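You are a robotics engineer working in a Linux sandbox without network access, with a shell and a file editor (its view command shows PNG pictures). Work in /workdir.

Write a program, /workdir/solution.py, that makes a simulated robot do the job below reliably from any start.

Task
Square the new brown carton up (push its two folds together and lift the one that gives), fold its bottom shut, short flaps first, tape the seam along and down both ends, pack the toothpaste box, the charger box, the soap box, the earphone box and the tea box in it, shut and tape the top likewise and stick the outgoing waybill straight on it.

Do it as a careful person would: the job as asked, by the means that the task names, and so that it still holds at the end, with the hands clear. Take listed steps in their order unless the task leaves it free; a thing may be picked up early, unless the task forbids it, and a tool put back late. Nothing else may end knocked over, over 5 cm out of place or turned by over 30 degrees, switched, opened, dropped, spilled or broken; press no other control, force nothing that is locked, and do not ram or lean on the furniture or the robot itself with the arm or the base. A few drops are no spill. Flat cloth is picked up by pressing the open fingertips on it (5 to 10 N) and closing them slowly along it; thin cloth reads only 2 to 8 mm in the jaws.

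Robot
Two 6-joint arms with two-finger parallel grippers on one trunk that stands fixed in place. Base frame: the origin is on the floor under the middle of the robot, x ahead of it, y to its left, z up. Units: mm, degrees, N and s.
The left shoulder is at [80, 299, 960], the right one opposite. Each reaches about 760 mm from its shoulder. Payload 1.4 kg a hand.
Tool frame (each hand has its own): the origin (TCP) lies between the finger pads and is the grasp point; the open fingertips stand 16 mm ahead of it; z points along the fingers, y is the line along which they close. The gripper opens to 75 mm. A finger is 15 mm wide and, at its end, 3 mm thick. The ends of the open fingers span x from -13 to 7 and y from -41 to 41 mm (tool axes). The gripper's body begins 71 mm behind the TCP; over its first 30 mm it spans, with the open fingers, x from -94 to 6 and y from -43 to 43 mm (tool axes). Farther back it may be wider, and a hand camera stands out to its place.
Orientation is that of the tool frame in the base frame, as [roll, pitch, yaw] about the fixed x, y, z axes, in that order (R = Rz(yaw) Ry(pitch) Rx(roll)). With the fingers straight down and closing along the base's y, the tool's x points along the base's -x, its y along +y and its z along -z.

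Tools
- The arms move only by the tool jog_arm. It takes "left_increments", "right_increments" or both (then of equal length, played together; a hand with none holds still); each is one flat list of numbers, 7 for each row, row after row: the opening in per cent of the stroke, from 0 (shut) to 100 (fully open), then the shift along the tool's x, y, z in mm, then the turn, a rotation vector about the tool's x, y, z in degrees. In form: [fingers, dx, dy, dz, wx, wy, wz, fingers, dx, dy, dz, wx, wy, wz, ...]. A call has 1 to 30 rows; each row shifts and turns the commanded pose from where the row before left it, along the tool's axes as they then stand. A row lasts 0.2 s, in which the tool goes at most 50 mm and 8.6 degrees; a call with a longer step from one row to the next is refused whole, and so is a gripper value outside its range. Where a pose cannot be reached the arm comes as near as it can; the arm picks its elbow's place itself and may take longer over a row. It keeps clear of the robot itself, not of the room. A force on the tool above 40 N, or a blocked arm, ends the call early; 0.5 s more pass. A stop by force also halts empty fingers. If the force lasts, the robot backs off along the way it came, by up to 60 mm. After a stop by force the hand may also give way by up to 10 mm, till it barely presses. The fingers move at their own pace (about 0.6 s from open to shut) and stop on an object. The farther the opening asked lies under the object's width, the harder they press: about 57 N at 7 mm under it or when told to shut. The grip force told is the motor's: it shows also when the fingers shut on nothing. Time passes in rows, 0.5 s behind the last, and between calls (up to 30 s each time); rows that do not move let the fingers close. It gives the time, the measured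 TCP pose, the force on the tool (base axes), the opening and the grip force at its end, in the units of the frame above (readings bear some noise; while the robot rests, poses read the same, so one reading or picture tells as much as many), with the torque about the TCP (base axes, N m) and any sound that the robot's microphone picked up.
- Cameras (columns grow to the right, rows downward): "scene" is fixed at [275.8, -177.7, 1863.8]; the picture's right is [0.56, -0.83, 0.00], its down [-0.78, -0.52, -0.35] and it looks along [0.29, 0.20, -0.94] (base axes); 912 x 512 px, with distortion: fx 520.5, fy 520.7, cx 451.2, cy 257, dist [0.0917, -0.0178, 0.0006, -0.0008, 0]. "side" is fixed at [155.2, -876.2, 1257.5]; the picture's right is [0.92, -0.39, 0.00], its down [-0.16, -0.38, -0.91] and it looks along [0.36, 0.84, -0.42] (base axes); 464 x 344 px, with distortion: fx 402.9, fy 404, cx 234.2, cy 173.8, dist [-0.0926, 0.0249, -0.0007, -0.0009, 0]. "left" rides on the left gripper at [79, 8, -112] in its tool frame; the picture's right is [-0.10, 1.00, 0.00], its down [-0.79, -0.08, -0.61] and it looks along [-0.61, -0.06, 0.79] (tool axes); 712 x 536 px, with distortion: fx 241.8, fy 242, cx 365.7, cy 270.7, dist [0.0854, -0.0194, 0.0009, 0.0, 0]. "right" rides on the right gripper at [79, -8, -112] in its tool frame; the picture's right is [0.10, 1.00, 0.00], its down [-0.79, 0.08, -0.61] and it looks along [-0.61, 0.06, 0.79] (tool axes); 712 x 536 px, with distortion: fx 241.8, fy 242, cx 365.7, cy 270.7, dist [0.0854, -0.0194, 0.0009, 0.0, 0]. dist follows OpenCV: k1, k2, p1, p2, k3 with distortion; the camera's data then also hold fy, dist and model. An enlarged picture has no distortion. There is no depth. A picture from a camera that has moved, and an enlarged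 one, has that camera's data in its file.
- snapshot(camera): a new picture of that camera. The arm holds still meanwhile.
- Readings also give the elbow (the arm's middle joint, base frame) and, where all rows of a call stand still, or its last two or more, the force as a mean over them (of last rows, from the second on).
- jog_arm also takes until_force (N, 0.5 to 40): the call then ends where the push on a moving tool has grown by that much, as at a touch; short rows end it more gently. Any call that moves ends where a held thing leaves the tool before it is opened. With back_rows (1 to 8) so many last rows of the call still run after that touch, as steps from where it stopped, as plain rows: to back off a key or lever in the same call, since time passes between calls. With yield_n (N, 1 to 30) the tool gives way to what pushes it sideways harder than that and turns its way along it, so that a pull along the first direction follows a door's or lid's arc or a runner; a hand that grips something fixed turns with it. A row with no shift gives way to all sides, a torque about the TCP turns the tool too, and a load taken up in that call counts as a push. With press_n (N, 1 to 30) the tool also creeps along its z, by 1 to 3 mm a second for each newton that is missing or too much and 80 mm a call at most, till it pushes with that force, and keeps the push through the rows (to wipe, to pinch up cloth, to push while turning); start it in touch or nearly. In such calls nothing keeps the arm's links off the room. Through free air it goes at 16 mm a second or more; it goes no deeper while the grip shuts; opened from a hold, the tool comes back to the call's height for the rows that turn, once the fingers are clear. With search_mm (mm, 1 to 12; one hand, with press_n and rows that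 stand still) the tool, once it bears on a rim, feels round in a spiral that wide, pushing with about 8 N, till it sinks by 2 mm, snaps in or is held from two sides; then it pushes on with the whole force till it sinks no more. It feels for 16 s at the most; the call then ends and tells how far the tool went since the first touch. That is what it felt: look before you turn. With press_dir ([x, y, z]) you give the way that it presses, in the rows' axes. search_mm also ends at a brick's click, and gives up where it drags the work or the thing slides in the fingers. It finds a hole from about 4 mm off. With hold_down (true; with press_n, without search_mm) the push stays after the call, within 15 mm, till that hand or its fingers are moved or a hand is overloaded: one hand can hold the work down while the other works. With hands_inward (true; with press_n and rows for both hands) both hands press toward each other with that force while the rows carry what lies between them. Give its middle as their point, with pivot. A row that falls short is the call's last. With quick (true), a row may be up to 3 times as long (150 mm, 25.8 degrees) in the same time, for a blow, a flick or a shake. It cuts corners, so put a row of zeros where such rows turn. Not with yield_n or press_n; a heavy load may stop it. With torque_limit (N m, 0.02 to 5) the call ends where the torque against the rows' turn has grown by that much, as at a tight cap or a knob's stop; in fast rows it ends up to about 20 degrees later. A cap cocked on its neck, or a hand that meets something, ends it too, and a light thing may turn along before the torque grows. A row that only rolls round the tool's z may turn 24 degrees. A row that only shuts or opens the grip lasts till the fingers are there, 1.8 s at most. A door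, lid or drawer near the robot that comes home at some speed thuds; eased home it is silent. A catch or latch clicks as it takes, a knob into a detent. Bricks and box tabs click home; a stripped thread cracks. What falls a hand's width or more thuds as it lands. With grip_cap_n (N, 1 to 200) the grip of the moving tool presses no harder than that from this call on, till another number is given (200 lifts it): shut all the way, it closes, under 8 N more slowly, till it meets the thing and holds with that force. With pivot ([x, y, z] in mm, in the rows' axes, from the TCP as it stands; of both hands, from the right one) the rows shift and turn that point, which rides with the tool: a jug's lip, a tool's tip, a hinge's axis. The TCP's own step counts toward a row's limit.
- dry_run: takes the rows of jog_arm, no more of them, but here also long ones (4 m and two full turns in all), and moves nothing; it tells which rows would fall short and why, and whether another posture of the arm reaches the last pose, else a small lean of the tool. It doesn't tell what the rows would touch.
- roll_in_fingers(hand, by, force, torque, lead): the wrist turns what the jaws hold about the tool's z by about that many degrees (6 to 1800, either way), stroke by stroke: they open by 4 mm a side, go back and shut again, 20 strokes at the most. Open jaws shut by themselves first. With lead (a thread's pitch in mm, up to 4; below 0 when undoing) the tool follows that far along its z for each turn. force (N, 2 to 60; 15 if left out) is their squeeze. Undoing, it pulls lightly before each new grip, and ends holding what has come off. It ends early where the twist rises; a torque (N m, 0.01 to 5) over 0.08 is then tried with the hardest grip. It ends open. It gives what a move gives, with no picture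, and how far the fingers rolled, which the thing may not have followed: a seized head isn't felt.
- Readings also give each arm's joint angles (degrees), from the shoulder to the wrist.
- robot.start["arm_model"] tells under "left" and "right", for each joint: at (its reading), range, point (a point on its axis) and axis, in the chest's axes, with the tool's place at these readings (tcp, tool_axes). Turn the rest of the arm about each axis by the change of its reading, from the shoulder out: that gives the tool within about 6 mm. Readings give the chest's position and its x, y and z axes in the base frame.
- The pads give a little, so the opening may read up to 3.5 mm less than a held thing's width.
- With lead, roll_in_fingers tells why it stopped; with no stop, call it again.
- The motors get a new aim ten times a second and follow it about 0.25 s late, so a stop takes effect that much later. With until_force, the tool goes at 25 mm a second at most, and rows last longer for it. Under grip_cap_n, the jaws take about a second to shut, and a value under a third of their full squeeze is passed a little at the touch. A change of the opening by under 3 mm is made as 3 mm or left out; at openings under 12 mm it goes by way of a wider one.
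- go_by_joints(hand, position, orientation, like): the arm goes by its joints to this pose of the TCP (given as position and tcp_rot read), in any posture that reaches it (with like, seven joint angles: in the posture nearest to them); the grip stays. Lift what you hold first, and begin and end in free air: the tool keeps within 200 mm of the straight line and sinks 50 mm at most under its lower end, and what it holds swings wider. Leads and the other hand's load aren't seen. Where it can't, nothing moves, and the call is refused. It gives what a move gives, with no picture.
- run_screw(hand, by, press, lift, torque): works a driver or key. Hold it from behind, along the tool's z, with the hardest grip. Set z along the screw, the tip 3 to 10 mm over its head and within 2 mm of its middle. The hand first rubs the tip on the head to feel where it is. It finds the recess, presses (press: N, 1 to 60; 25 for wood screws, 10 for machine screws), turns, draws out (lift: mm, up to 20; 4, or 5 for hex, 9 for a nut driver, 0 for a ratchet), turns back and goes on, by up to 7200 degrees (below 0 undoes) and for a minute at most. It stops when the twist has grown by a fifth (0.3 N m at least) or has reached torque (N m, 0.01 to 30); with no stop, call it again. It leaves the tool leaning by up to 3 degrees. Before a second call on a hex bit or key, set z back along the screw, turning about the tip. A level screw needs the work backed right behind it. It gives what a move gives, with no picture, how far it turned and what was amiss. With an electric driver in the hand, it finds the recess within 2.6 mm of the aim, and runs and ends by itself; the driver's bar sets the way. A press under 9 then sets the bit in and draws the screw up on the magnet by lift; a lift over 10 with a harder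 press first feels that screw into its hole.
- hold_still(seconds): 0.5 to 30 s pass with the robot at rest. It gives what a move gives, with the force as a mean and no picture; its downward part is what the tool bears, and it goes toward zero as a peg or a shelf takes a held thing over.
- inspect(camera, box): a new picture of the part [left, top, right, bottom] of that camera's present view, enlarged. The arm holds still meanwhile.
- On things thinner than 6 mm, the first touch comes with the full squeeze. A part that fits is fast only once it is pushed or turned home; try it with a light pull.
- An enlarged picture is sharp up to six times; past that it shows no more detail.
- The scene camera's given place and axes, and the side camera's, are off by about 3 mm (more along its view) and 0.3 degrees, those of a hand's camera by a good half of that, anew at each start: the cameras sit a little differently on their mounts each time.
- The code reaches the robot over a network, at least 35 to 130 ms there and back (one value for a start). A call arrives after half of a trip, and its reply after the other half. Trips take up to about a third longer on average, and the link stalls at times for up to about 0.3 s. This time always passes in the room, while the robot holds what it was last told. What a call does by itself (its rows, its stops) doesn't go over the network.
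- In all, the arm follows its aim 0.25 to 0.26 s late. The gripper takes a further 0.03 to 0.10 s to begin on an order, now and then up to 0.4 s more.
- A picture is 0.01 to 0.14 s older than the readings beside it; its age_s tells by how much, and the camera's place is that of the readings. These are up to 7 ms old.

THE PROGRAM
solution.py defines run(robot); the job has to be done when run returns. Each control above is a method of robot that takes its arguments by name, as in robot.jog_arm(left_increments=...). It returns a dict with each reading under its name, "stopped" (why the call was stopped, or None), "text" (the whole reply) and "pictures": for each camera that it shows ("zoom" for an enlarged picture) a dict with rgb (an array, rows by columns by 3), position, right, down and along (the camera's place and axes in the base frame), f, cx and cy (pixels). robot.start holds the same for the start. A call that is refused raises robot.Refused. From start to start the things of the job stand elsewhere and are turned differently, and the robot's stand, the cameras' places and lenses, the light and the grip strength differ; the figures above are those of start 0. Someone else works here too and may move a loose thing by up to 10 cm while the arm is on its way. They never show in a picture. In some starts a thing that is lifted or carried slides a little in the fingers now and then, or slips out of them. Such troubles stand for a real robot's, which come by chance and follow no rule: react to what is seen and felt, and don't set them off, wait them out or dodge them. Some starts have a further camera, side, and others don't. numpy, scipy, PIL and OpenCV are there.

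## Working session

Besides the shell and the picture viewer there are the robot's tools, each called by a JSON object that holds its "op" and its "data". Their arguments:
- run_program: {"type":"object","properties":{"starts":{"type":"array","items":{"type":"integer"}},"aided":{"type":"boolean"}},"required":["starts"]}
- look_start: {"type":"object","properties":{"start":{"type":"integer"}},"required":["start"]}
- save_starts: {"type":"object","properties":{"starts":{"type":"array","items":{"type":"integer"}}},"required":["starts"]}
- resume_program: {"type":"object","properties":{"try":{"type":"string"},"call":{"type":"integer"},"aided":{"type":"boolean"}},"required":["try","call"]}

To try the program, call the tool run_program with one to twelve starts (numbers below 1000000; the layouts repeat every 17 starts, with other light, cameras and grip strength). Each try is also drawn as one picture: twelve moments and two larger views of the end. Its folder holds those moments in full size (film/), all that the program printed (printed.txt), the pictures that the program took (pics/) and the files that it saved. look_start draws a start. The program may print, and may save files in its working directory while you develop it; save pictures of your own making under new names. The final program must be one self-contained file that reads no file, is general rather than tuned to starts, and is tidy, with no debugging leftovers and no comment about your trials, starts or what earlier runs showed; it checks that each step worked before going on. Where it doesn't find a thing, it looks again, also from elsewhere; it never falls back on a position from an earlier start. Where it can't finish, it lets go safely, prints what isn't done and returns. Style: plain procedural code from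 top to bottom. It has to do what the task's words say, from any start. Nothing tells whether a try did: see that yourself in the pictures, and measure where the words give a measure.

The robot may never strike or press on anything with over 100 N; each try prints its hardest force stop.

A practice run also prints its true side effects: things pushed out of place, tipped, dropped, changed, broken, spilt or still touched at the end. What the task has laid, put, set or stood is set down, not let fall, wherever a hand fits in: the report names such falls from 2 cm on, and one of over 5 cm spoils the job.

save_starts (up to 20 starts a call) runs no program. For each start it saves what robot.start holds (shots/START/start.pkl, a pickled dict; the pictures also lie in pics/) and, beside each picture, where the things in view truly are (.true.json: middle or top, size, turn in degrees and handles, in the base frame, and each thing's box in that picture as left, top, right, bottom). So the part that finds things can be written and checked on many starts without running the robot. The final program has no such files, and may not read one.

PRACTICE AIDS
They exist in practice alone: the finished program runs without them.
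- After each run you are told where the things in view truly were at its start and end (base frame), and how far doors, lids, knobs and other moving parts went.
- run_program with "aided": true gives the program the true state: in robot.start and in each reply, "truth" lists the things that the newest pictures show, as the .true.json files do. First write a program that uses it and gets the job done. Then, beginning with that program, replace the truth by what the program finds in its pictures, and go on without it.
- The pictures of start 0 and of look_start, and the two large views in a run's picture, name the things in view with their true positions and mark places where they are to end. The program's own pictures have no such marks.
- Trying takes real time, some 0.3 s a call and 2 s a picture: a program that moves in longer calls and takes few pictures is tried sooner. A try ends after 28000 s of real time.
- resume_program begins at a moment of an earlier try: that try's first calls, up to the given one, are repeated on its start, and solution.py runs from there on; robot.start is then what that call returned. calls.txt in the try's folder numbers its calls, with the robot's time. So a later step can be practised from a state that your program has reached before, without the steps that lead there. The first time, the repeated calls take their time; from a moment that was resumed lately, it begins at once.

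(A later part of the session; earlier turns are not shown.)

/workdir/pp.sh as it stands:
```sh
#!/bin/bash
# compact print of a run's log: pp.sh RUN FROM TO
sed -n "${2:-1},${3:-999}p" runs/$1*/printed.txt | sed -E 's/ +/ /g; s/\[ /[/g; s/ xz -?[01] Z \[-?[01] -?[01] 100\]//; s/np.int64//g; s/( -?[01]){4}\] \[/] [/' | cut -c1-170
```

```bash
cd /workdir && cat src/c_carton.py src/c_room.py src/g_open.py
```

```text
# ---------------------------------------------------------------- the carton's model
# Its frame lies in its middle: x along the long walls, z towards the end that is being worked on.
# Walls and flaps are numbered short +x, short -x, long +y, long -y; flaps 4 to 7 are at the other end.

TABLE = 750.0
LENGTH, WIDTH, BOARD, FLAP = 220.0, 150.0, 3.5, 75.5
HALF_HEIGHT = (47.0, 47.0, 50.5, 50.5)
HALF_SPAN = (WIDTH / 2, WIDTH / 2, LENGTH / 2, LENGTH / 2)
LID = 54.0


def carton(T, corner=90.0, flaps=np.zeros(8)):
    return dict(pose=T, corner=corner, flaps=np.array(flaps, float))


def with_folds(box, flaps, fold):
    folds = box['flaps'].copy()
    folds[list(flaps)] = fold
    return {**box, 'flaps': folds}


def wall_frame(k, corner=90.0):
    """In the middle of a wall's inner face: x along the wall, y outward."""
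    half_turn = pose(np.zeros(3), rot(Z, 180 * (k % 2)))
    if k < 2:
        return half_turn @ pose(LENGTH / 2 * X, rot(Z, corner - 180))
    return half_turn @ pose(rot(Z, corner) @ X * WIDTH / 2)


def flap_frame(k, fold, corner=90.0):
    """In the middle of a flap's crease, on its inner face: x along the crease, y outward, z to its edge."""
    end = pose(np.zeros(3), rot(Y, 180 * (k // 4)))
    return wall_frame(k % 4, corner) @ end @ pose(HALF_HEIGHT[k % 4] * Z, rot(X, fold))


def panels(box):
    """The four walls and eight flaps, as blocks."""
    found = []
    for k in range(4):
        T = box['pose'] @ wall_frame(k, box['corner'])
        found.append((xf(T, Y * BOARD / 2), T[:3, :3], np.array([HALF_SPAN[k], BOARD / 2, HALF_HEIGHT[k]])))
    for k in range(8):
        T = box['pose'] @ flap_frame(k, box['flaps'][k], box['corner'])
        found.append((xf(T, [0, BOARD / 2, FLAP / 2]), T[:3, :3], np.array([HALF_SPAN[k % 4] - 2.5, BOARD / 2, FLAP / 2])))
    return found


CUBE = np.array([[i, j, k] for i in (-1, 1) for j in (-1, 1) for k in (-1, 1)], float)


def corners(blocks):
    return np.array([middle + (CUBE * half) @ turn.T for middle, turn, half in blocks])


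def set_down(box, spot, turn, lift=0.0):
    """The carton turned thus, with its middle over the spot and its lowest point `lift` over the table."""
    lowest = corners(panels({**box, 'pose': pose(np.zeros(3), turn)}))[..., 2].min()
    return {**box, 'pose': pose([spot[0], spot[1], TABLE + lift - lowest], turn)}


def on_face(frame, turn, at, fingers_apart=0.0):
    """The tool pose with this rotation whose fingertips rest on a panel's outer face, at its point (x, z)."""
    tips = np.array([[x, y * (fingers_apart / 2 + 3), 0] for x in (-7.5, 7.5) for y in (-1, 1)]) @ turn.T
    return placed(xf(frame, [at[0], BOARD - (tips @ frame[:3, 1]).min(), at[1]]), turn, TIP)


# ---------------------------------------------------------------- the room

# A thing's parts: where they lie in its frame, their length, width and top, and their colour beside the table's.
SHAPES = {
    'toothpaste box': [dict(at=(0, 0), size=(145, 40, 34), colour=(-0.42, 0.06, -0.1))],
    'charger box': [dict(at=(0, 0), size=(75, 52, 34), colour=(0.14, 0.08, 0.25))],
    'soap box': [dict(at=(0, 0), size=(80, 52, 30), colour=(0.56, 0.24, -0.25))],
    'earphone box': [dict(at=(0, 0), size=(72, 50, 28), colour=(0.14, 0.09, -0.95))],
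    'tea box': [dict(at=(0, 0), size=(68, 50, 40), colour=(-0.25, -0.28, -0.25))],
    'gun': [dict(at=(0, 0), size=(130, 22, 43), colour=(-0.22, 0.46, -0.4)),
            dict(at=(124.5, 27.4), size=(108, 108, 52), colour=(0.58, -0.5, -0.25), round=True),
            dict(at=(124.5, 27.4), size=(76, 76, 54), colour=(-0.2, 0.45, -0.35), round=True)],
    'feeder': [dict(at=(0, 0), size=(105, 118, 75), colour=(0.1, 0.17, -0.95)),
               dict(at=(-36, 0), size=(94, 60, 75), colour=(0.14, 0.08, 0.2))],
}
GUN_HEAD = dict(at=(160, -18), size=(168, 60, 52))
BOXES = [name for name in SHAPES if name.endswith('box')]
WEIGHTS = {'gun': (3.3, (115, 10, 23)), **{name: (0.7, (0, 0, 17)) for name in BOXES}}
THINGS = {}
PARKED = {hand: pose([200, 300 * SIDE[hand], 1010], lean()) for hand in HANDS}
ROOM = [block([21, 0, 798], 0, [300, 900, 100]), block([6, 0, 813], 0, [300, 900, 100]), block([-50, 0, 1300], 0, [70, 70, 900]),
        block([60, 300, 920], 0, [100, 100, 160]), block([60, -300, 920], 0, [100, 100, 160]),
        block([700, 0, TABLE - 50], 0, [1100, 3000, 100])]
ANYTHING = block([700, 0, TABLE], 0, [1100, 3000, 156])


def bulk(name, T):
    """The blocks that a thing fills when it lies at T."""
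    parts = SHAPES[name][:2] + [GUN_HEAD] * (name == 'gun')
    return [(xf(T, [*part['at'], part['size'][2] / 2]), T[:3, :3], np.array(part['size']) / 2) for part in parts]


def surroundings(*but):
    """Everything that an arm has to keep clear of, but for the things named."""
    blocks = ROOM + STATE['walls'] + [part for name, T in THINGS.items() if name not in but for part in bulk(name, T)]
    return blocks if 'carton' in but else blocks + panels(STATE['carton'])


def apart(blocks, others):
    """How far upright blocks stay from other ones, seen from above; below zero where they overlap."""
    gaps = [1e3]
    for middle, turn, half in blocks:
        for other_middle, other_turn, other_half in others:
            ways = np.r_[turn.T[:2], other_turn.T[:2]]
            gaps.append((np.abs(ways @ (middle - other_middle)) - np.abs(ways @ turn) @ half - np.abs(ways @ other_turn) @ other_half).max())
    return min(gaps)


def room_for(blocks):
    return apart(blocks, [part for name, T in THINGS.items() for part in bulk(name, T)])


def choose(what, options, scores):
    best = int(np.argmax(scores))
    print(what, round(scores[best]), options[best] if np.ndim(options[best]) < 2 else (options[best][:3, 3].round(), round(heading(options[best][:3, 0]))))
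    if scores[best] < -2:
        fail(f'no room to {what}')
    return options[best]


def park(hand, opening=None):
    travel(hand, PARKED[hand], surroundings(), opening)


def bring(poses, opening):
    """Takes both hands to their poses, first the one whose place is the freer."""
    first, second = sorted(poses, key=lambda hand: -clearance(hand, solve(hand, poses[hand]), [], 40, None, other_arm(hand))[0])
    if clearance(first, solve(first, poses[first]), [], 40, None, other_arm(first))[0] < 15:
        park(second)
    for hand in (first, second):
        travel(hand, poses[hand], surroundings(), opening[hand] if isinstance(opening, dict) else opening)
    settle(*poses)


# ---------------------------------------------------------------- handling the carton

def left_fold():
    """On the table under the lying carton's left fold: y points along the long walls, away from the carton."""
    box = STATE['carton']
    return pose(box['pose'][:3, 3] * [1, 1, 0] + TABLE * Z, rot(Z, seam_heading(box) - 90)) @ shift(0, (LENGTH + WIDTH * cos(box['corner'])) / 2)


def at_left_fold(F, pitch, aside, slide, up, roll=35):
    return F @ placed([aside, -slide, up], rot(Y, -pitch) @ rot(X, -roll) @ lean(), TIP - 3 * Y)


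def slide_flat_carton():
    """Slides the flat carton under two fingertips to where both arms are strong, square to the robot."""
    box = STATE['carton']
    now = np.r_[box['pose'][:2, 3], seam_heading(box)]
    best = np.array([max(375, STATE['front'] + 90), 20, 90])
    sites = [np.array([x, y, seam]) for x in best[0] + np.arange(-45, 61, 15) for y in now[1] + np.arange(-30, 31, 10) for seam in (83, 90, 97)]

    def sheet(site):
        return [block([*site[:2], TABLE], site[2], [374, 252, 10])]

    site = choose('lay the carton', sites, [50 + min(20, room_for(sheet(site))) + min(0, room_for(sheet((site + now) / 2)))
                                            - np.abs(site - best) @ [0.3, 0.1, 1] for site in sites])
    if np.abs(site - now) @ [1, 1, 3] < 25:
        return
    frames = [pose([*at[:2], TABLE + 9], rot(Z, at[2] - 90)) for at in np.linspace(now, site, 3)]
    options = [(pitch, ahead) for pitch in (0, 10, 20, 30) for ahead in (-30, 0, 30)]

    def pressing(hand, pitch, ahead):
        return [placed(xf(F, [ahead, 115 * SIDE[hand], 0]), lean(0, pitch), TIP) for F in frames]

    ways = {hand: pressing(hand, *choose('press on the carton', options, rate(hand, [pressing(hand, *o) for o in options], surroundings('carton'), 0)))
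            for hand in HANDS}
    bring({hand: shift(z=25) @ ways[hand][0] for hand in HANDS}, 0)
    if carton_moved():
        return slide_flat_carton()
    pull = {hand: 2 * unit(ways[hand][-1][:3, 3] - ways[hand][0][:3, 3]) for hand in HANDS}
    follow(10, **{hand: [way[0], (way[0], -6 * Z)] + [(T, pull[hand] - 6 * Z) for T in way[1:]] + [way[-1], shift(z=45) @ way[-1]]
                  for hand, way in ways.items()})
    STATE['carton'] = flat_carton(*site)
    find_carton(corner=0.1)
    report('slid')


def push_folds_together(force, roll):
    """Squeezes the flat carton between the shut fingers and lifts it until it gives. Tells whether it did."""
    F = left_fold()
    along, free = F[:3, 1], surroundings('carton')

    def right_at(pitch, aside, slide, angle, up=0):
        place = [aside, -slide - LENGTH - 3 - WIDTH * cos(angle), 140 * sin(angle) + up]
        return F @ placed(place, rot(Y, -pitch) @ rot(X, 3 + angle / 6) @ lean(), TIP + 3 * Y)

    options = [(pitch, aside) for pitch in (0, 8, 16, 24, 32) for aside in (0, -15, 15)]
    cost = np.array([pitch / 4 + abs(aside) / 5 for pitch, aside in options])
    low = choose('reach the left fold', options, np.minimum(15, rate(
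        'left', [[at_left_fold(F, *o, slide, 0) for slide in (-10, 60)] for o in options], free, 0) + 12) - cost + 12)
    high = choose('reach the right fold', options, np.minimum(15, rate(
        'right', [[right_at(*o, 8, 0), right_at(*o, 60, 100)] for o in options], free, 0) + 6) - cost + 12)

    def left(slide, up, push=None, down=0):
        T = at_left_fold(F, *low, slide, up, roll)
        return T if push is None else (T, -push * along - down * Z)

    def right(slide, angle, up, push=None, down=0):
        T = right_at(*high, slide, angle, up)
        return T if push is None else (T, push * along - down * Z)

    def width():
        return (xf(where('left'), TIP) - xf(where('right'), TIP)) @ along

    bring({'left': left(-10, 22), 'right': right(8, 0, 22)}, 0)
    if carton_moved():
        return False
    follow(6, left=[left(-8, 0), left(-8, 3, 0, 4), left(0, 3, 6, 4)], right=[right(7, 0, -4), right(7, 0, 0, 0, 3), right(0, 0, 0, 6, 4)])
    follow(10, left=left(0, 3, force, 4), right=right(0, 0, 0, min(force, 17), 0.6 * force))
    flat = width()
    follow(6, left=left(0, 28, force), right=right(0, 0, 0, min(force, 17), 0.6 * force))
    report('left up')
    follow(8, left=[left(0, 28, force), left(0, 8, 15)], right=[right(0, 6, 6, min(force, 18)), right(0, 22, 4, 15)])
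    report('right up %.0f' % (flat - width()))
    gave = flat - width() > 8
    if gave:
        stations = [(32, 10), (45, 7), (62, 6), (80, 5), (95, 5)]
        follow(10, left=[left(0, 4, push, 1) for _, push in stations], right=[right(0, angle, 0, push) for angle, push in stations])
        follow(12, left=[left(0, 16, 5), left(60, 16, 5)], right=[right(0, 95, 0, 5), right(60, 95, 0, 5)])
        report('open')
        follow(12, left=[left(60, 16, 2), left(55, 16), left(40, 20), left(20, 45)],
               right=[right(60, 75, 0, 2), right(60, 55, 0), right(60, 30, 0), right(85, 30, 45)])
        STATE['carton'] = set_down({**STATE['carton'], 'corner': 45}, xf(F, [0, -60 - (LENGTH + WIDTH * cos(45)) / 2, 0]), STATE['carton']['pose'][:3, :3])
    else:
        follow(10, left=[left(0, 3, 4, 2), left(-10, 15)], right=[right(0, 0, 0, 4, 2), right(10, 0, 15)])
    return gave


def bend_past_square():
    """Takes the raised fold between the open fingers and bends the walls well past square, since they spring back."""
    F, box = left_fold(), STATE['carton']
    along, free, corner = F[:3, 1], surroundings('carton'), box['corner']

    def right_at(pitch, angle, up=0, back=0):
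        place = [0, -back - LENGTH - 3 - WIDTH * cos(angle), 138 * sin(angle) - 1 + up]
        return F @ placed(place, rot(Y, -pitch) @ rot(X, 24) @ lean(), TIP - 20 * Y)

    pitches = [0, 8, 16, 24, 32]
    low = choose('reach the left fold', pitches, rate('left', [[at_left_fold(F, p, 0, -12, 0)] for p in pitches], free, 0) + 10)
    high = choose('reach the right fold', pitches, rate('right', [[right_at(p, a) for a in (corner, 90, 135)] for p in pitches], free, 40))
    bring({'left': at_left_fold(F, low, 0, -14, 22), 'right': right_at(high, corner, 30, 10)}, {'left': 0, 'right': 53})
    follow(10, left=at_left_fold(F, low, 0, -10, 0), right=right_at(high, corner, 0, 8))
    angles = np.linspace(corner, 100, 4)
    follow(10, left=[(at_left_fold(F, low, 0, 0, 2), -4 * along - 3 * Z)],
           right=[(right_at(high, angle), 3 * along - np.clip(angle - 55, 0, 42) / 6 * Z) for angle in angles])
    report('square')
    follow(20, left=[at_left_fold(F, low, 0, -20, 8), at_left_fold(F, low, 0, -70, 70)])
    STATE['carton'] = set_down({**box, 'corner': 125}, xf(F, [0, -70, 0]), box['pose'][:3, :3])
    park('left')
    follow(10, right=[(right_at(high, angle), -3 * Z) for angle in (110, 120, 130, 138)])
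    report('over')
    wait(10)
    follow(10, right=[right_at(high, angle, 5) for angle in (125, 110, 95, 80)] + [right_at(high, 80, 50)])
    STATE['carton'] = set_down({**box, 'corner': 85}, xf(F, [0, -116, 0]), box['pose'][:3, :3])
    park('right')


def square_up():
    slide_flat_carton()
    for force, roll in ((21, 38), (23, 35), (23, 41), (26, 38), (26, 32), (28, 40), (28, 35)):
        if push_folds_together(force, roll):
            find_carton(corner=30)
            report('rests')
            if STATE['carton']['corner'] > 20:
                break
    else:
        fail('the carton does not open')
    bend_past_square()
    find_carton(corner=15)
    report('squared')


def work_site():
    """Where the carton is folded and taped, and its heading: there the arms need not cross while the gun goes round it."""
    return np.array([max(405, STATE['front'] + 95), -50, 141])


def moved(box, site, share, roll, lift):
    """The carton when it has gone this share of the way to a site, rolled about its length and lifted."""
    now = np.r_[box['pose'][:2, 3], seam_heading(box)]
    x, y, seam = now + (site - now) * share
    return set_down(box, (x, y), rot(Z, seam) @ rot(X, roll) @ rot(Z, -now[2]) @ box['pose'][:3, :3], lift)


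def stand_up():
    """Pinches the upper flap of the lying carton and stands it up at the work site, with that end on top."""
    box, site = STATE['carton'], work_site()
    way = [moved(box, site, *step) for step in ((0, 0, 0), (0, 12, 6), (0.2, 25, 22), (0.5, 45, 26))]
    standing = moved(box, site, 1, 90, 0)
    edge = pose(xf(standing['pose'], [0, WIDTH / 2, 0]) * [1, 1, 0] + TABLE * Z, rot(Z, site[2]))
    way += [{**box, 'pose': edge @ pose(lift * Z, rot(X, -tilt)) @ inv(edge) @ standing['pose']} for tilt, lift in ((18, 20), (18, 0), (10, 0), (3, 0))]
    bends = (-16, -6, 0, 0, 0, 0, 7, 14)

    def pinching(slant, flip, aside):
        grip = pose([aside, BOARD / 2, 52], rot(Y, slant) @ axes(-Z, flip * Y))
        poses = [b['pose'] @ flap_frame(3, bend, b['corner']) @ grip for b, bend in zip(way, bends)]
        poses[0][:3, 3] = (box['pose'] @ flap_frame(3, box['flaps'][3], box['corner']) @ grip)[:3, 3]
        return [poses[0] @ shift(z=-60)] + poses + [pose(poses[-1][:3, 3] + 62 * Z, rot(edge[:3, 0], -12) @ poses[-1][:3, :3])]

    options = [(slant, flip, aside) for slant in range(-15, 61, 15) for flip in (1, -1) for aside in (-75, -50, -25, 0)]
    scores = rate('right', [pinching(*o) for o in options], surroundings('carton'), 37)
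    poses = pinching(*choose('pinch the flap', options, np.minimum(scores, 20) + [o[2] / 15 for o in options]))
    travel('right', poses[0], surroundings(), 50)
    settle('right')
    if carton_moved():
        return stand_up()
    follow(15, right=poses[1])
    fingers(5, right=0)
    report('pinched %.1f' % finger_gap('right'))
    follow(12, 4, right=poses[2:6])
    report('up')
    settle('right', within=4)
    follow(8, 3, right=poses[6:9])
    report('down')
    fingers(4, right=25)
    follow(15, openings={'right': 70}, right=poses[9])
    STATE['carton'] = standing
    park('right')
    find_carton(corner=4)
    report('stands')


def carry(spot, seam, roll=0, corner=None):
    """Takes the carton between both hands by its short walls, and sets it down turned and rolled about its length."""
    box = STATE['carton']
    T, start = box['pose'], seam_heading(box)
    tilt = rot(Z, -start) @ T[:3, :3]
    corner = corner or box['corner']

    def at(t, lift):
        bent = {**box, 'corner': box['corner'] * (1 - t) + corner * t}
        return set_down(bent, T[:2, 3] * (1 - t) + np.array(spot) * t, rot(Z, start + (seam - start) * t) @ rot(X, roll * t) @ tilt, lift)

    lift = 35 if roll else 18
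    way = [box] + [at(t, lift) for t in np.linspace(0, 1, 7 if roll else 3)] + [at(1, -3)]
    walls, grips = {}, {}
    options = [(slant, turn, flip) for slant in (20, 30, 40, 50) for turn in range(0, 360, 15) for flip in (1, -1)]

    def grip(slant, turn, flip):
        towards = rot(Y, turn) @ X
        return on_face(np.eye(4), axes(towards * sin(slant) - Y * cos(slant), flip * np.cross(Y, towards)), (0, 0), 55)

    for k, hand in enumerate(HANDS):
        walls[hand] = np.array([b['pose'] @ wall_frame(k, b['corner']) for b in way])
        ways = np.array([walls[hand] @ grip(*option) for option in options])
        scores = np.minimum(rate(hand, ways, surroundings('carton'), 55), rate(hand, ways[:, :1], panels(box), 55))
        grips[hand] = grip(*choose('take the carton by its ends', options, scores))

    def off(k, gap):
        return {hand: walls[hand][k] @ shift(0, gap) @ grips[hand] for hand in HANDS}

    def pressed(ks, force):
        return {hand: [(walls[hand][k] @ grips[hand], -force * walls[hand][k][:3, 1]) for k in ks] for hand in HANDS}

    bring(off(0, 22), 73)
    report('near')
    follow(6, **off(0, -2))
    report('touch')
    follow(8, **pressed([0], 10))
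    report('squeezed')
    for k in range(1, len(way) - 1):
        follow(12, 4, **pressed([k], 10))
        report('carried')
    follow(6, **pressed([-1], 10))
    report('down')
    follow(8, **off(-1, 25))
    STATE['carton'] = at(1, 0)
    for hand in HANDS:
        park(hand)
    find_carton(corner=5)
    report('stands')
```

```bash
cd /workdir && cat src/i_pick.py src/j_tape.py dev/aid.py
```

```text
# ---------------------------------------------------------------- picking and placing

def find_near(name, views, reach):
    """Looks for a thing round its known place. Tells how far it has moved, or None if it is not seen."""
    old = THINGS[name]
    yaw = heading(old[:3, 0])
    score, T = search(name, views, old[:2, 3], (reach, reach), yaw + np.arange(-40, 41, 8) if name in ('gun', 'feeder') else yaw + np.arange(-90, 90, 9))
    print('  near', name, round(score, 2), (T[:2, 3] - old[:2, 3]).round(), round(wrap(heading(T[:3, 0]) - yaw)))
    if score < 0.3:
        return None
    THINGS[name] = sharpen(SHAPES[name], T, views)
    return np.linalg.norm(THINGS[name][:2, 3] - old[:2, 3]) + abs(wrap(heading(THINGS[name][:3, 0]) - yaw))


def find_thing(name, hand):
    """Finds a thing exactly with a hand's camera, looking again from elsewhere while it is not seen."""
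    views = []
    for choice in range(4):
        middle = corners(bulk(name, THINGS[name])).mean((0, 1))
        views += look_from(hand, middle, (260, 300, 340), surroundings(), choice)
        if find_near(name, views + [look('scene')] * (choice > 0), 130 + 40 * choice) is not None:
            return
    fail(f'the {name} is not to be seen')


def held_balls(name, grip):
    """Balls, in the tool's frame, that fill a thing held thus."""
    balls = []
    for middle, _, half in bulk(name, np.eye(4)):
        radius = min(half[1], half[2]) + 2
        counts = np.ceil(half[:2] / radius).astype(int)
        xs, ys = (np.linspace(-1, 1, count) * max(side - radius, 0) for count, side in zip(counts, half))
        balls += [(*xf(inv(grip), middle + [x, y, 0]), radius) for x in xs for y in ys]
    return np.array(balls)


def pick(hand, name, best_grip, opening=100):
    """Takes a thing by the grip that suits where it lies, and lifts it. Gives that grip, in the thing's frame."""
    width = SHAPES[name][0]['size'][1]
    for _ in range(4):
        find_thing(name, hand)
        grip = best_grip()
        travel(hand, shift(z=85) @ THINGS[name] @ grip, surroundings(), opening)
        known = THINGS[name]
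        if (find_near(name, [look(hand), look('scene')], 130) or 0) > 25:
            continue
        THINGS[name] = known
        follow(15, **{hand: shift(z=45) @ known @ grip})
        settle(hand)
        follow(10, **{hand: known @ grip})
        settle(hand)
        fingers(5, **{hand: 0})
        print('  gap', finger_gap(hand), off_aim(hand).round(1))
        if abs(finger_gap(hand) + 1.5 - width) < 5:
            weight, centre = WEIGHTS[name]
            ARM[hand].update(held=held_balls(name, grip), weight=[(weight * Z, xf(inv(grip), centre))])
            del THINGS[name]
            follow(12, **{hand: shift(z=70) @ known @ grip})
            return grip
        fingers(4, **{hand: opening})
        follow(15, **{hand: shift(z=85) @ known @ grip})
    fail(f'the {name} cannot be gripped')


def let_go(hand, opening):
    ARM[hand].update(held=None, weight=[], point=TIP, trim=np.zeros(6))
    send({hand: [command(hand, ARM[hand]['q'])] * 2})
    fingers(4, **{hand: opening})


def put(hand, name, T, grip):
    """Sets the held thing down on the table at T."""
    travel(hand, shift(z=45) @ T @ grip, surroundings())
    settle(hand)
    follow(8, **{hand: T @ grip})
    let_go(hand, 90)
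    THINGS[name] = T
    follow(15, **{hand: shift(z=85) @ T @ grip})


# ---------------------------------------------------------------- taping

ROLLER = np.array([230.0, -34, 28])
TAPE_WAY = [(-160, -50, 0), (-125, 0, 0), (-100, 12, 3), (-30, 12, 20), (40, 12, 35), (110, 12, 50), (137, -10, 54), (126, -68, 54), (126, -68, 30)]


def gun_grip(slant, reverse):
    """On the handle, as near to the roll as the fingers' sloping backs allow."""
    along = 42 if reverse else min(42, 23 + slant)
    return pose([along, 0, 25 if reverse else 30], rot(Y, -slant) @ lean(spin=180 * reverse))


def carrying_grip(*places):
    slants = range(40, 0, -5)
    scores = rate('right', [[up @ T @ gun_grip(slant, False) for T in places for up in (np.eye(4), shift(z=85))] for slant in slants],
                  surroundings('gun'), 60)
    return gun_grip(choose('take the gun', slants, np.minimum(scores, 12)), False)


def gun_at(s, z, tilt):
    """The gun with its roller at s along the seam and z over the lid, its handle tilted forward from upright."""
    return STATE['carton']['pose'] @ placed([s, 5, z + LID], rot(Y, tilt) @ np.array([-Z, -X, Y]).T, ROLLER)


def gun_stand():
    """A free place where the gun can be put with one grip and taken with the reverse one, which taping needs."""
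    site = work_site()
    box = [block([*site[:2], TABLE], site[2], [LENGTH + 50, WIDTH + 50, 10])]
    places = [pose([x, y, TABLE], rot(Z, yaw)) for x in range(220, 561, 20) for y in range(-480, -139, 20)
              for yaw in (*range(-110, -39, 10), *range(40, 111, 10))]
    grips = [carrying_grip(THINGS['gun']), gun_grip(0, True), gun_grip(20, True)]
    scores = np.minimum(20, rate('right', [[up @ T @ grip for grip in grips for up in (np.eye(4), shift(z=85))] for T in places], surroundings('gun'), 60))
    for k in np.flatnonzero(scores > -2):
        blocks = bulk('gun', places[k])
        x, y, _ = corners(blocks).reshape(-1, 3).T
        others = box + bulk('feeder', THINGS['feeder'])
        scores[k] = min(scores[k], apart(blocks, others), x.min() - STATE['front'] + 20, y.min() - THINGS['feeder'][1, 3] + 80)
        scores[k] += 0.1 * min(apart(blocks, box), 60)
    return choose('turn the gun', places, scores)


def move_gun(goal):
    grip = pick('right', 'gun', lambda: carrying_grip(THINGS['gun'], goal), 90)
    put('right', 'gun', goal, grip)


def take_gun():
    """Takes the gun from its stand in the reverse grip."""
    def best_grip():
        grips = [gun_grip(slant, True) for slant in range(0, 26, 5)]
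        return choose('hold the gun', grips, np.minimum(
            rate('right', [[THINGS['gun'] @ grip] for grip in grips], surroundings('gun'), 60) + 15,
            rate('right', [[gun_at(*at) @ grip for at in TAPE_WAY] for grip in grips], ROOM + STATE['walls'], 22)))

    grip = pick('right', 'gun', best_grip, 90)
    ARM['right']['point'] = xf(inv(grip), ROLLER)
    return grip


def hold_seam():
    """Presses both long flaps shut with the left hand's open fingers."""
    C = STATE['carton']['pose']

    def above(tilt, height):
        return C @ placed([45, 0, LID + 5 + height], lean(180, tilt), TIP)

    tilts = (30, 35, 40, 45)
    tilt = choose('hold the seam', tilts, rate('left', [[above(t, 0), above(t, 60)] for t in tilts], surroundings('carton'), 55) + np.array(tilts) / 2)
    travel('left', above(tilt, 60), surroundings(), 70)
    settle('left')
    if carton_moved():
        return hold_seam()
    follow(8, left=[(above(tilt, 30), -8 * Z), (above(tilt, 0), -18 * Z)])
    STATE['carton'] = with_folds(STATE['carton'], (2, 3), 90)
    report('held')


def hold_lid(grip):
    """Moves the left hand to the lid's far edge, out of the gun's way, and holds the carton down there."""
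    C = STATE['carton']['pose']
    other = as_obstacle('right', posture('right', np.array([gun_at(*at) @ grip for at in TAPE_WAY[3:]])), 22, ARM['right']['held'])
    places = [C @ placed([s, -66, LID + 3], lean(towards, tilt, spin), TIP) for s in (-20, 20, 60)
              for towards in range(60, 151, 15) for tilt in (25, 35, 45) for spin in range(-180, 180, 30)]
    T = choose('hold the lid', places, rate('left', [[T, shift(z=45) @ T] for T in places], surroundings('carton'), 0, None, other))
    follow(10, left=[ARM['left']['aim'], lifted('left', 60)])
    travel('left', shift(z=45) @ T, surroundings(), 0)
    settle('left')
    follow(8, left=[T, (T, -14 * Z)])


def lay_tape(grip):
    """Rolls the tape up the right end, along the seam and down the left end, and cuts it."""
    C = STATE['carton']['pose']

    def roll(s, z, tilt, inward=0, down=0, gain=0.7):
        force = C[:3, :3] @ [inward, 0, -down]
        follow(8, 3, right=(gun_at(s, z, tilt) @ grip, force), left=(ARM['left']['aim'], ARM['left']['force'] * Z - 0.5 * force * [1, 1, 0]))
        trim('right', unit(force) if force.any() else None, gain)
        s, side, z = xf(inv(C) @ where('right'), ARM['right']['point'])
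        print('  roll', np.round([s, side, z - LID]), round(tilt), *[h[6:] for h in STATE['heard']]); STATE['heard'].clear()
        return s, z - LID

    travel('right', gun_at(-165, -50, 0) @ grip, surroundings())
    settle('right')
    roll(-140, -50, 0)
    roll(-125, -50, 0, 2)
    wall = roll(-123, -50, 0, 5)[0]
    for z, push in ((-32, 5), (-14, 4), (0, 2.5), (8, 2), (14, 2), (20, 2), (26, 2)):
        s, height = roll(wall, z, 0, push, gain=0.5)
        if s > wall + 7:
            break
    s = max(s, wall + 20)
    roll(s, height, 2, gain=0)
    roll(s + 3, 15, 3, down=4, gain=0.5)
    top = roll(s + 6, 15, 4, down=8, gain=0.5)[1]
    for s in np.arange(s + 26, -29, 22):
        top = roll(s, top, (s + 115) / 5, down=8)[1]
    report('first part')
    hold_lid(grip)
    for s in np.linspace(s, 95, 6)[1:]:
        top = roll(s, top, (s + 115) / 4.3, down=8)[1]
    report('second part')
    save('edge')
    roll(108, top, 52, down=5, gain=0.5)
    roll(114, top, 52, down=1, gain=0.3)
    for s, z in ((128, top), (137, 0), (137, -12), (128, -14)):
        roll(s, z, 54, gain=0.4)
    roll(125, -14, 54, -2, gain=0.4)
    wall = roll(124, -14, 54, -5, gain=0.4)[0]
    for z in (-28, -42, -56, -68):
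        wall = roll(wall, z, 54, -5, gain=0.6)[0]
    report('far wall')
    for tilt in range(48, 23, -6):
        roll(wall, -68, tilt, -5, gain=0.3)
    roll(wall, -68, tilt)
    roll(wall + 40, -60, 35)
    follow(10, left=[ARM['left']['aim'], lifted('left', 60)])
    report('cut')


def tape_seam():
    grip = take_gun()
    hold_seam()
    STATE['gun'] = grip
    save('gun')
    lay_tape(grip)
    park('left')
    put('right', 'gun', STATE['stand'], grip)
    park('right')
    find_carton(corner=3)
    report('taped')
from lib import *
import lib, pickle, time
from PIL import Image
np.set_printoptions(precision=1,suppress=True,linewidth=170)
ERR16={'left':np.array([0.02,0.13,0.12,-0.37,-0.12,-0.43,-2.,0.09,-0.53]),'right':np.array([0.43,0.36,-0.42,0.25,0.94,-1.0,0.32,0.8,0.])}
TR={}
def truths(cams=('scene','side')):
    seen={}
    for c in cams:
        try: seen.update({t['name']:t for t in STATE['robot'].snapshot(camera=c)['truth']})
        except STATE['robot'].Refused: pass
    TR.update(seen);return seen
def true_carton():
    """in the frame whose z points to the bottom end (or the top, once STATE['flipped']), x towards the left wall"""
    t=truths();n='new brown carton';get=lambda s:t.get((n+' '+s).strip())
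    sides=['left','right','back','front']
    P=[get('left wall'),get('right wall'),get('back wall'),get('')]+[get(f'{s} {e} flap') for e in('bottom','top') for s in sides]
    old=STATE.get('true flaps',np.zeros(8));fl=np.array([p['now'] if p else o for p,o in zip(P[4:],old)]);STATE['true flaps']=fl
    th=P[0]['now'] if P[0] else P[1]['now'] if P[1] else 180-P[2]['now'] if P[2] else STATE.get('true corner',90.);STATE['true corner']=th
    # x to the left wall, z to the bottom: y points from the back wall to the front wall
    order=[0,1,3,2];P=[P[4*j+i] for j in range(3) for i in order];fl=fl[[0,1,3,2,4,5,7,6]]
    C=np.array([b[0] for b in panels(carton(np.eye(4),th,fl))]);k=[i for i,p in enumerate(P) if p]
    A=C[k];B=np.array([P[i]['centre'] for i in k])
    R=Rotation.align_vectors(B-B.mean(0),A-A.mean(0))[0].as_matrix();T=pose(B.mean(0)-R@A.mean(0),R)
    if STATE.get('flipped'):T=T@pose([0,0,0],rot(X,180));th=180-th;fl=fl[[5,4,7,6,1,0,3,2]]
    return carton(T,th,fl)
def report(tag):
    b=true_carton();T=b['pose']
    print(tag,'th',round(b['corner'],1),T[:3,3].round().astype(int),'az %.0f'%heading(T[:3,0]),'xz %.0f'%(100*T[2,0]),'Z',(T[:3,2]*100).round().astype(int),'fl',b['flaps'].round().astype(int),*[off_aim(h).round().astype(int) for h in HANDS],'give',*[int(np.linalg.norm(ARM[h]['sent'][:3,3]-reading(h)[:3,3])) for h in HANDS],*STATE['heard']);STATE['heard'].clear()
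    return b
def fake_find():
    b=report('seen');T=b['pose'];az=heading(T[:3,0]);R=rot(Z,-az)@T[:3,:3]
    a=np.degrees(np.arctan2(R[2,1],R[1,1]));STATE['carton']=set_down(b,T[:2,3],rot(Z,az)@rot(X,90*round(a/90)));return STATE['carton']
def hook():
    lib.report=report;lib.save=save
def save(name='state'):
    STATE.pop('last views',None)
    for v in STATE['whole'].values():v.pop('tint',None)
    pickle.dump((ARM,THINGS,{k:v for k,v in STATE.items() if k not in('robot','reply')}),open(name+'.pkl','wb'));print('saved',name,'at',STATE['reply']['clock'])
def restore(robot,path):
    begin(robot);hook();a,t,s=pickle.load(open('/workdir/runs/'+path+'.pkl','rb'));ARM.update(a);THINGS.update(t);STATE.update(s)
def _proj(c,P):
    q=(np.atleast_2d(P)-c['position'])@np.array([c['right'],c['down'],c['along']]).T
    return q[:,:2]/q[:,2:]*c['f']+[c['cx'],c['cy']]
def shots(name,P,r=200,cams=('side',)):
    for cam in cams:
        c=STATE.setdefault('cams',{}).get(cam)
        if c is None:c=STATE['cams'][cam]=STATE['robot'].snapshot(camera=cam)['pictures'][cam]
        u=_proj(c,P)[0];k=r*c['f']/np.linalg.norm(np.array(P)-c['position']);H,W=c['rgb'].shape[:2]
        p=STATE['robot'].inspect(camera=cam,box=[int(v) for v in(max(0,u[0]-k),max(0,u[1]-k),min(W,u[0]+k),min(H,u[1]+k))])['pictures']['zoom']
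        Image.fromarray(p['rgb']).save(f'{name}_{cam}.png')
def check_things():
    tr=truths();o=[]
    for n,T in THINGS.items():
        k={'gun':'blue tape gun','feeder':'outgoing waybill'}.get(n,n);at={'gun':[93.9,16.4,0],'feeder':[-36,0,0]}.get(n,[0,0,0])
        if k in tr:o+=[n[:5],np.r_[(xf(T,at)-tr[k]['centre'])[:2],wrap(heading(T[:,0])-tr[k]['yaw']-90*(n=='feeder'),180)].round().astype(int)]
    print(*o)
def check_gun(grip):
    g=truths(('scene','side','right')).get('blue tape gun');G=where('right')@inv(grip)
    if g:print('   gun true-model (gun axes)',G[:3,:3].T@(g['centre']-xf(G,[93.9,16.4,29])),g.get('tilt'))
def snap(name,cam):
    Image.fromarray(STATE['robot'].snapshot(camera=cam)['pictures'][cam]['rgb']).save(name+'.png')
def ends(tag='',hands=(('left',1),('right',-1))):
    C=STATE['carton']['pose']
    for hand,s in hands:
        target=xf(C,[112*s,0,20])
        turns=[lean(heading(-s*C[:3,0])+o,t,sp) for o in range(-60,61,15) for t in (30,40,50,60,70) for sp in range(-180,180,30)]
        poses=np.array([placed(target-d*R@SIGHT,R,CAMERA_AT) for R in turns for d in (200,240)])
        sc=rate(hand,poses[:,None],surroundings(),75)
        k=np.argmax(np.minimum(sc,10)+20*((poses[:,:3,:3]@SIGHT)@(-s*C[:3,0])))
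        travel(hand,poses[k],surroundings(),100);wait(.6)
        shots(tag+'end',target,110,(hand,));park(hand)
```

```bash
cd /workdir; ./pp.sh 080 1 16; head -c 2500 runs/080_start0/printed.txt
```

```text
fold a flap 20 ((62), (27))
 apart [19, 25, 17]
pinched 2.6 th 80.8 [419 -38 877] az 142 fl [0 0 0 1] [0 0 0] [2 3 2] give 2 4
flap 0 6 th 89.3 [419 -40 879] az 143 fl [10 1 0 1] [5 -4 1] [1 3 0] give 15 25
flap 0 19 th 81.1 [409 -52 877] az 151 fl [22 0 -1 1] [7 -5 3] [-1 6 0] give 20 36
flap 0 32 th 70.9 [403 -71 877] az 161 fl [24 0 -6 -2] [1 -3 -1] [0 5 0] give 28 40
flap 0 45 th 70.4 [404 -72 876] az 162 fl [24 1 -6 -4] [-13 4 -4] [0 4 -1] give 31 35
flap 0 58 th 70.7 [411 -77 877] az 160 fl [25 2 -6 -4] [-15 9 -4] [7 -3 0] give 35 34
flap 0 58 th 70.8 [411 -77 877] az 160 fl [25 2 -6 -4] [-14 8 -4] [7 -2 0] give 46 38
flap 0 58 th 70.6 [415 -80 877] az 160 fl [25 3 -6 -5] [-10 5 -4] [9 -6 0] give 52 45
flap 0 58 th 70.5 [416 -81 877] az 160 fl [25 3 -6 -5] [-7 5 -4] [9 -7 0] give 58 51
flap 0 58 th 70.4 [416 -81 877] az 160 fl [25 3 -7 -6] [-7 5 -4] [10 -6 0] give 63 58
flap 0 58 th 70.4 [416 -81 877] az 160 fl [25 4 -7 -6] [-6 6 -3] [10 -5 0] give 64 65
flap 0 58 th 70.3 [416 -81 877] az 160 fl [25 4 -7 -6] [-6 6 -3] [9 -5 0] give 65 71
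flap 0 58 th 70.2 [416 -81 877] az 160 fl [25 4 -7 -6] [-6 6 -3] [9 -4 1] give 65 77
flap 0 58 th 70.1 [416 -81 877] az 160 fl [25 4 -7 -6] [-6 6 -3] [8 -4 0] give 66 83
fold a flap 20 (np.int64(62), np.int64(27))
   apart [19, 25, 17]
pinched 2.6 th 80.8 [419 -38 877] az 142 xz -1 Z [  0   1 100] fl [0 0 0 1 1 0 1 0] [0 0 0] [2 3 2] give 2 4
flap 0 6 th 89.3 [419 -40 879] az 143 xz 1 Z [  1  -1 100] fl [10  1  0  1  1  0  1  0] [ 5 -4  1] [1 3 0] give 15 25
flap 0 19 th 81.1 [409 -52 877] az 151 xz 0 Z [  0   0 100] fl [22  0 -1  1  1  0  1  0] [ 7 -5  3] [-1  6  0] give 20 36
flap 0 32 th 70.9 [403 -71 877] az 161 xz -0 Z [  0   0 100] fl [24  0 -6 -2  1  0  1  0] [ 1 -3 -1] [0 5 0] give 28 40
flap 0 45 th 70.4 [404 -72 876] az 162 xz -0 Z [  0   0 100] fl [24  1 -6 -4  1  0  1  0] [-13   4  -4] [ 0  4 -1] give 31 35
flap 0 58 th 70.7 [411 -77 877] az 160 xz -0 Z [  0   0 100] fl [25  2 -6 -4  1  0  1  0] [-15   9  -4] [ 7 -3  0] give 35 34
flap 0 58 th 70.8 [411 -77 877] az 160 xz 0 Z [  0   0 100] fl [25  2 -6 -4  1  0  1  0] [-14   8  -4] [ 7 -2  0] give 46 38
flap 0 58 th 70.6 [415 -80 877] az 160 xz -0 Z [  0   0 100] fl [25  3 -6 -5  1  0  1  0] [-10   5  -4] [ 9 -6  0] give 52 45
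flap 0 58 th 70.5 [416 -81 877] az 160 xz -0 Z [  0   0 100] fl [25  3 -6 -5  1  0  1  0] [-7  5 -4] [ 9 -7  0] give 58 51
flap 0 58 th 70.4 [416 -81 877] az 160 xz -0 Z [  0   0 100] fl [25  3 -7 -6  1  0  1  0] [-7  5 -4] [10 -6  0] give 63 58
flap 0 58 th 70.4 [416 -81 877] az 160 xz -0 Z [  0   0 100] fl [25  4 -7 -6  1  0  1  0] [-6  6 -3] [10 -5  0] give 64 65
flap 0 58 th 70.3 [416 -81 877] az 160 xz -0 Z [  0   0 100] fl [25  4 -7 -6  1  0  1  0] [-6  6 -3] [ 9 -5  0] give 65 71
flap 0 58 th 70.2 [416 -81 877] az 160 xz -0 Z [  0   0 100] fl [25  4 -7 -6  1  0  1  0] [-6  6 -3] [ 9 -4  1] give 65 77
flap 0 58 th 70.1 [416 -81 877] az 160 xz 0 Z [  0   0 100] fl [25  4 -7 -6  1  0  1  0] [-6  6 -3] [ 8 -4  0] give 66 83
flap 0 58 th 70.1 [416 -81 877] az 160 xz -0 Z [  0   0 100] fl [25  4 -7 -6  1  0  1  0] [-6  6 -3] [ 8 -3  0] give 67 85
cut short: stopped in row 1 (right hand): the arm was blocked; the commanded pose is now the measured one
Traceback (most recent call last):
  File "solution.py", line 5, in run
    fold_flaps(False); save('folded')
    ~~~~~~~~~~^^^^^^^
  File "/workdir/dev/lib.py", line 1419, in fold_flaps
    fold_pinching(0, 144, 1, 0)
    ~~~~~~~~~~~~~^^^^^^^^^^^^^^
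  File "/workdir/dev/lib.py"
```

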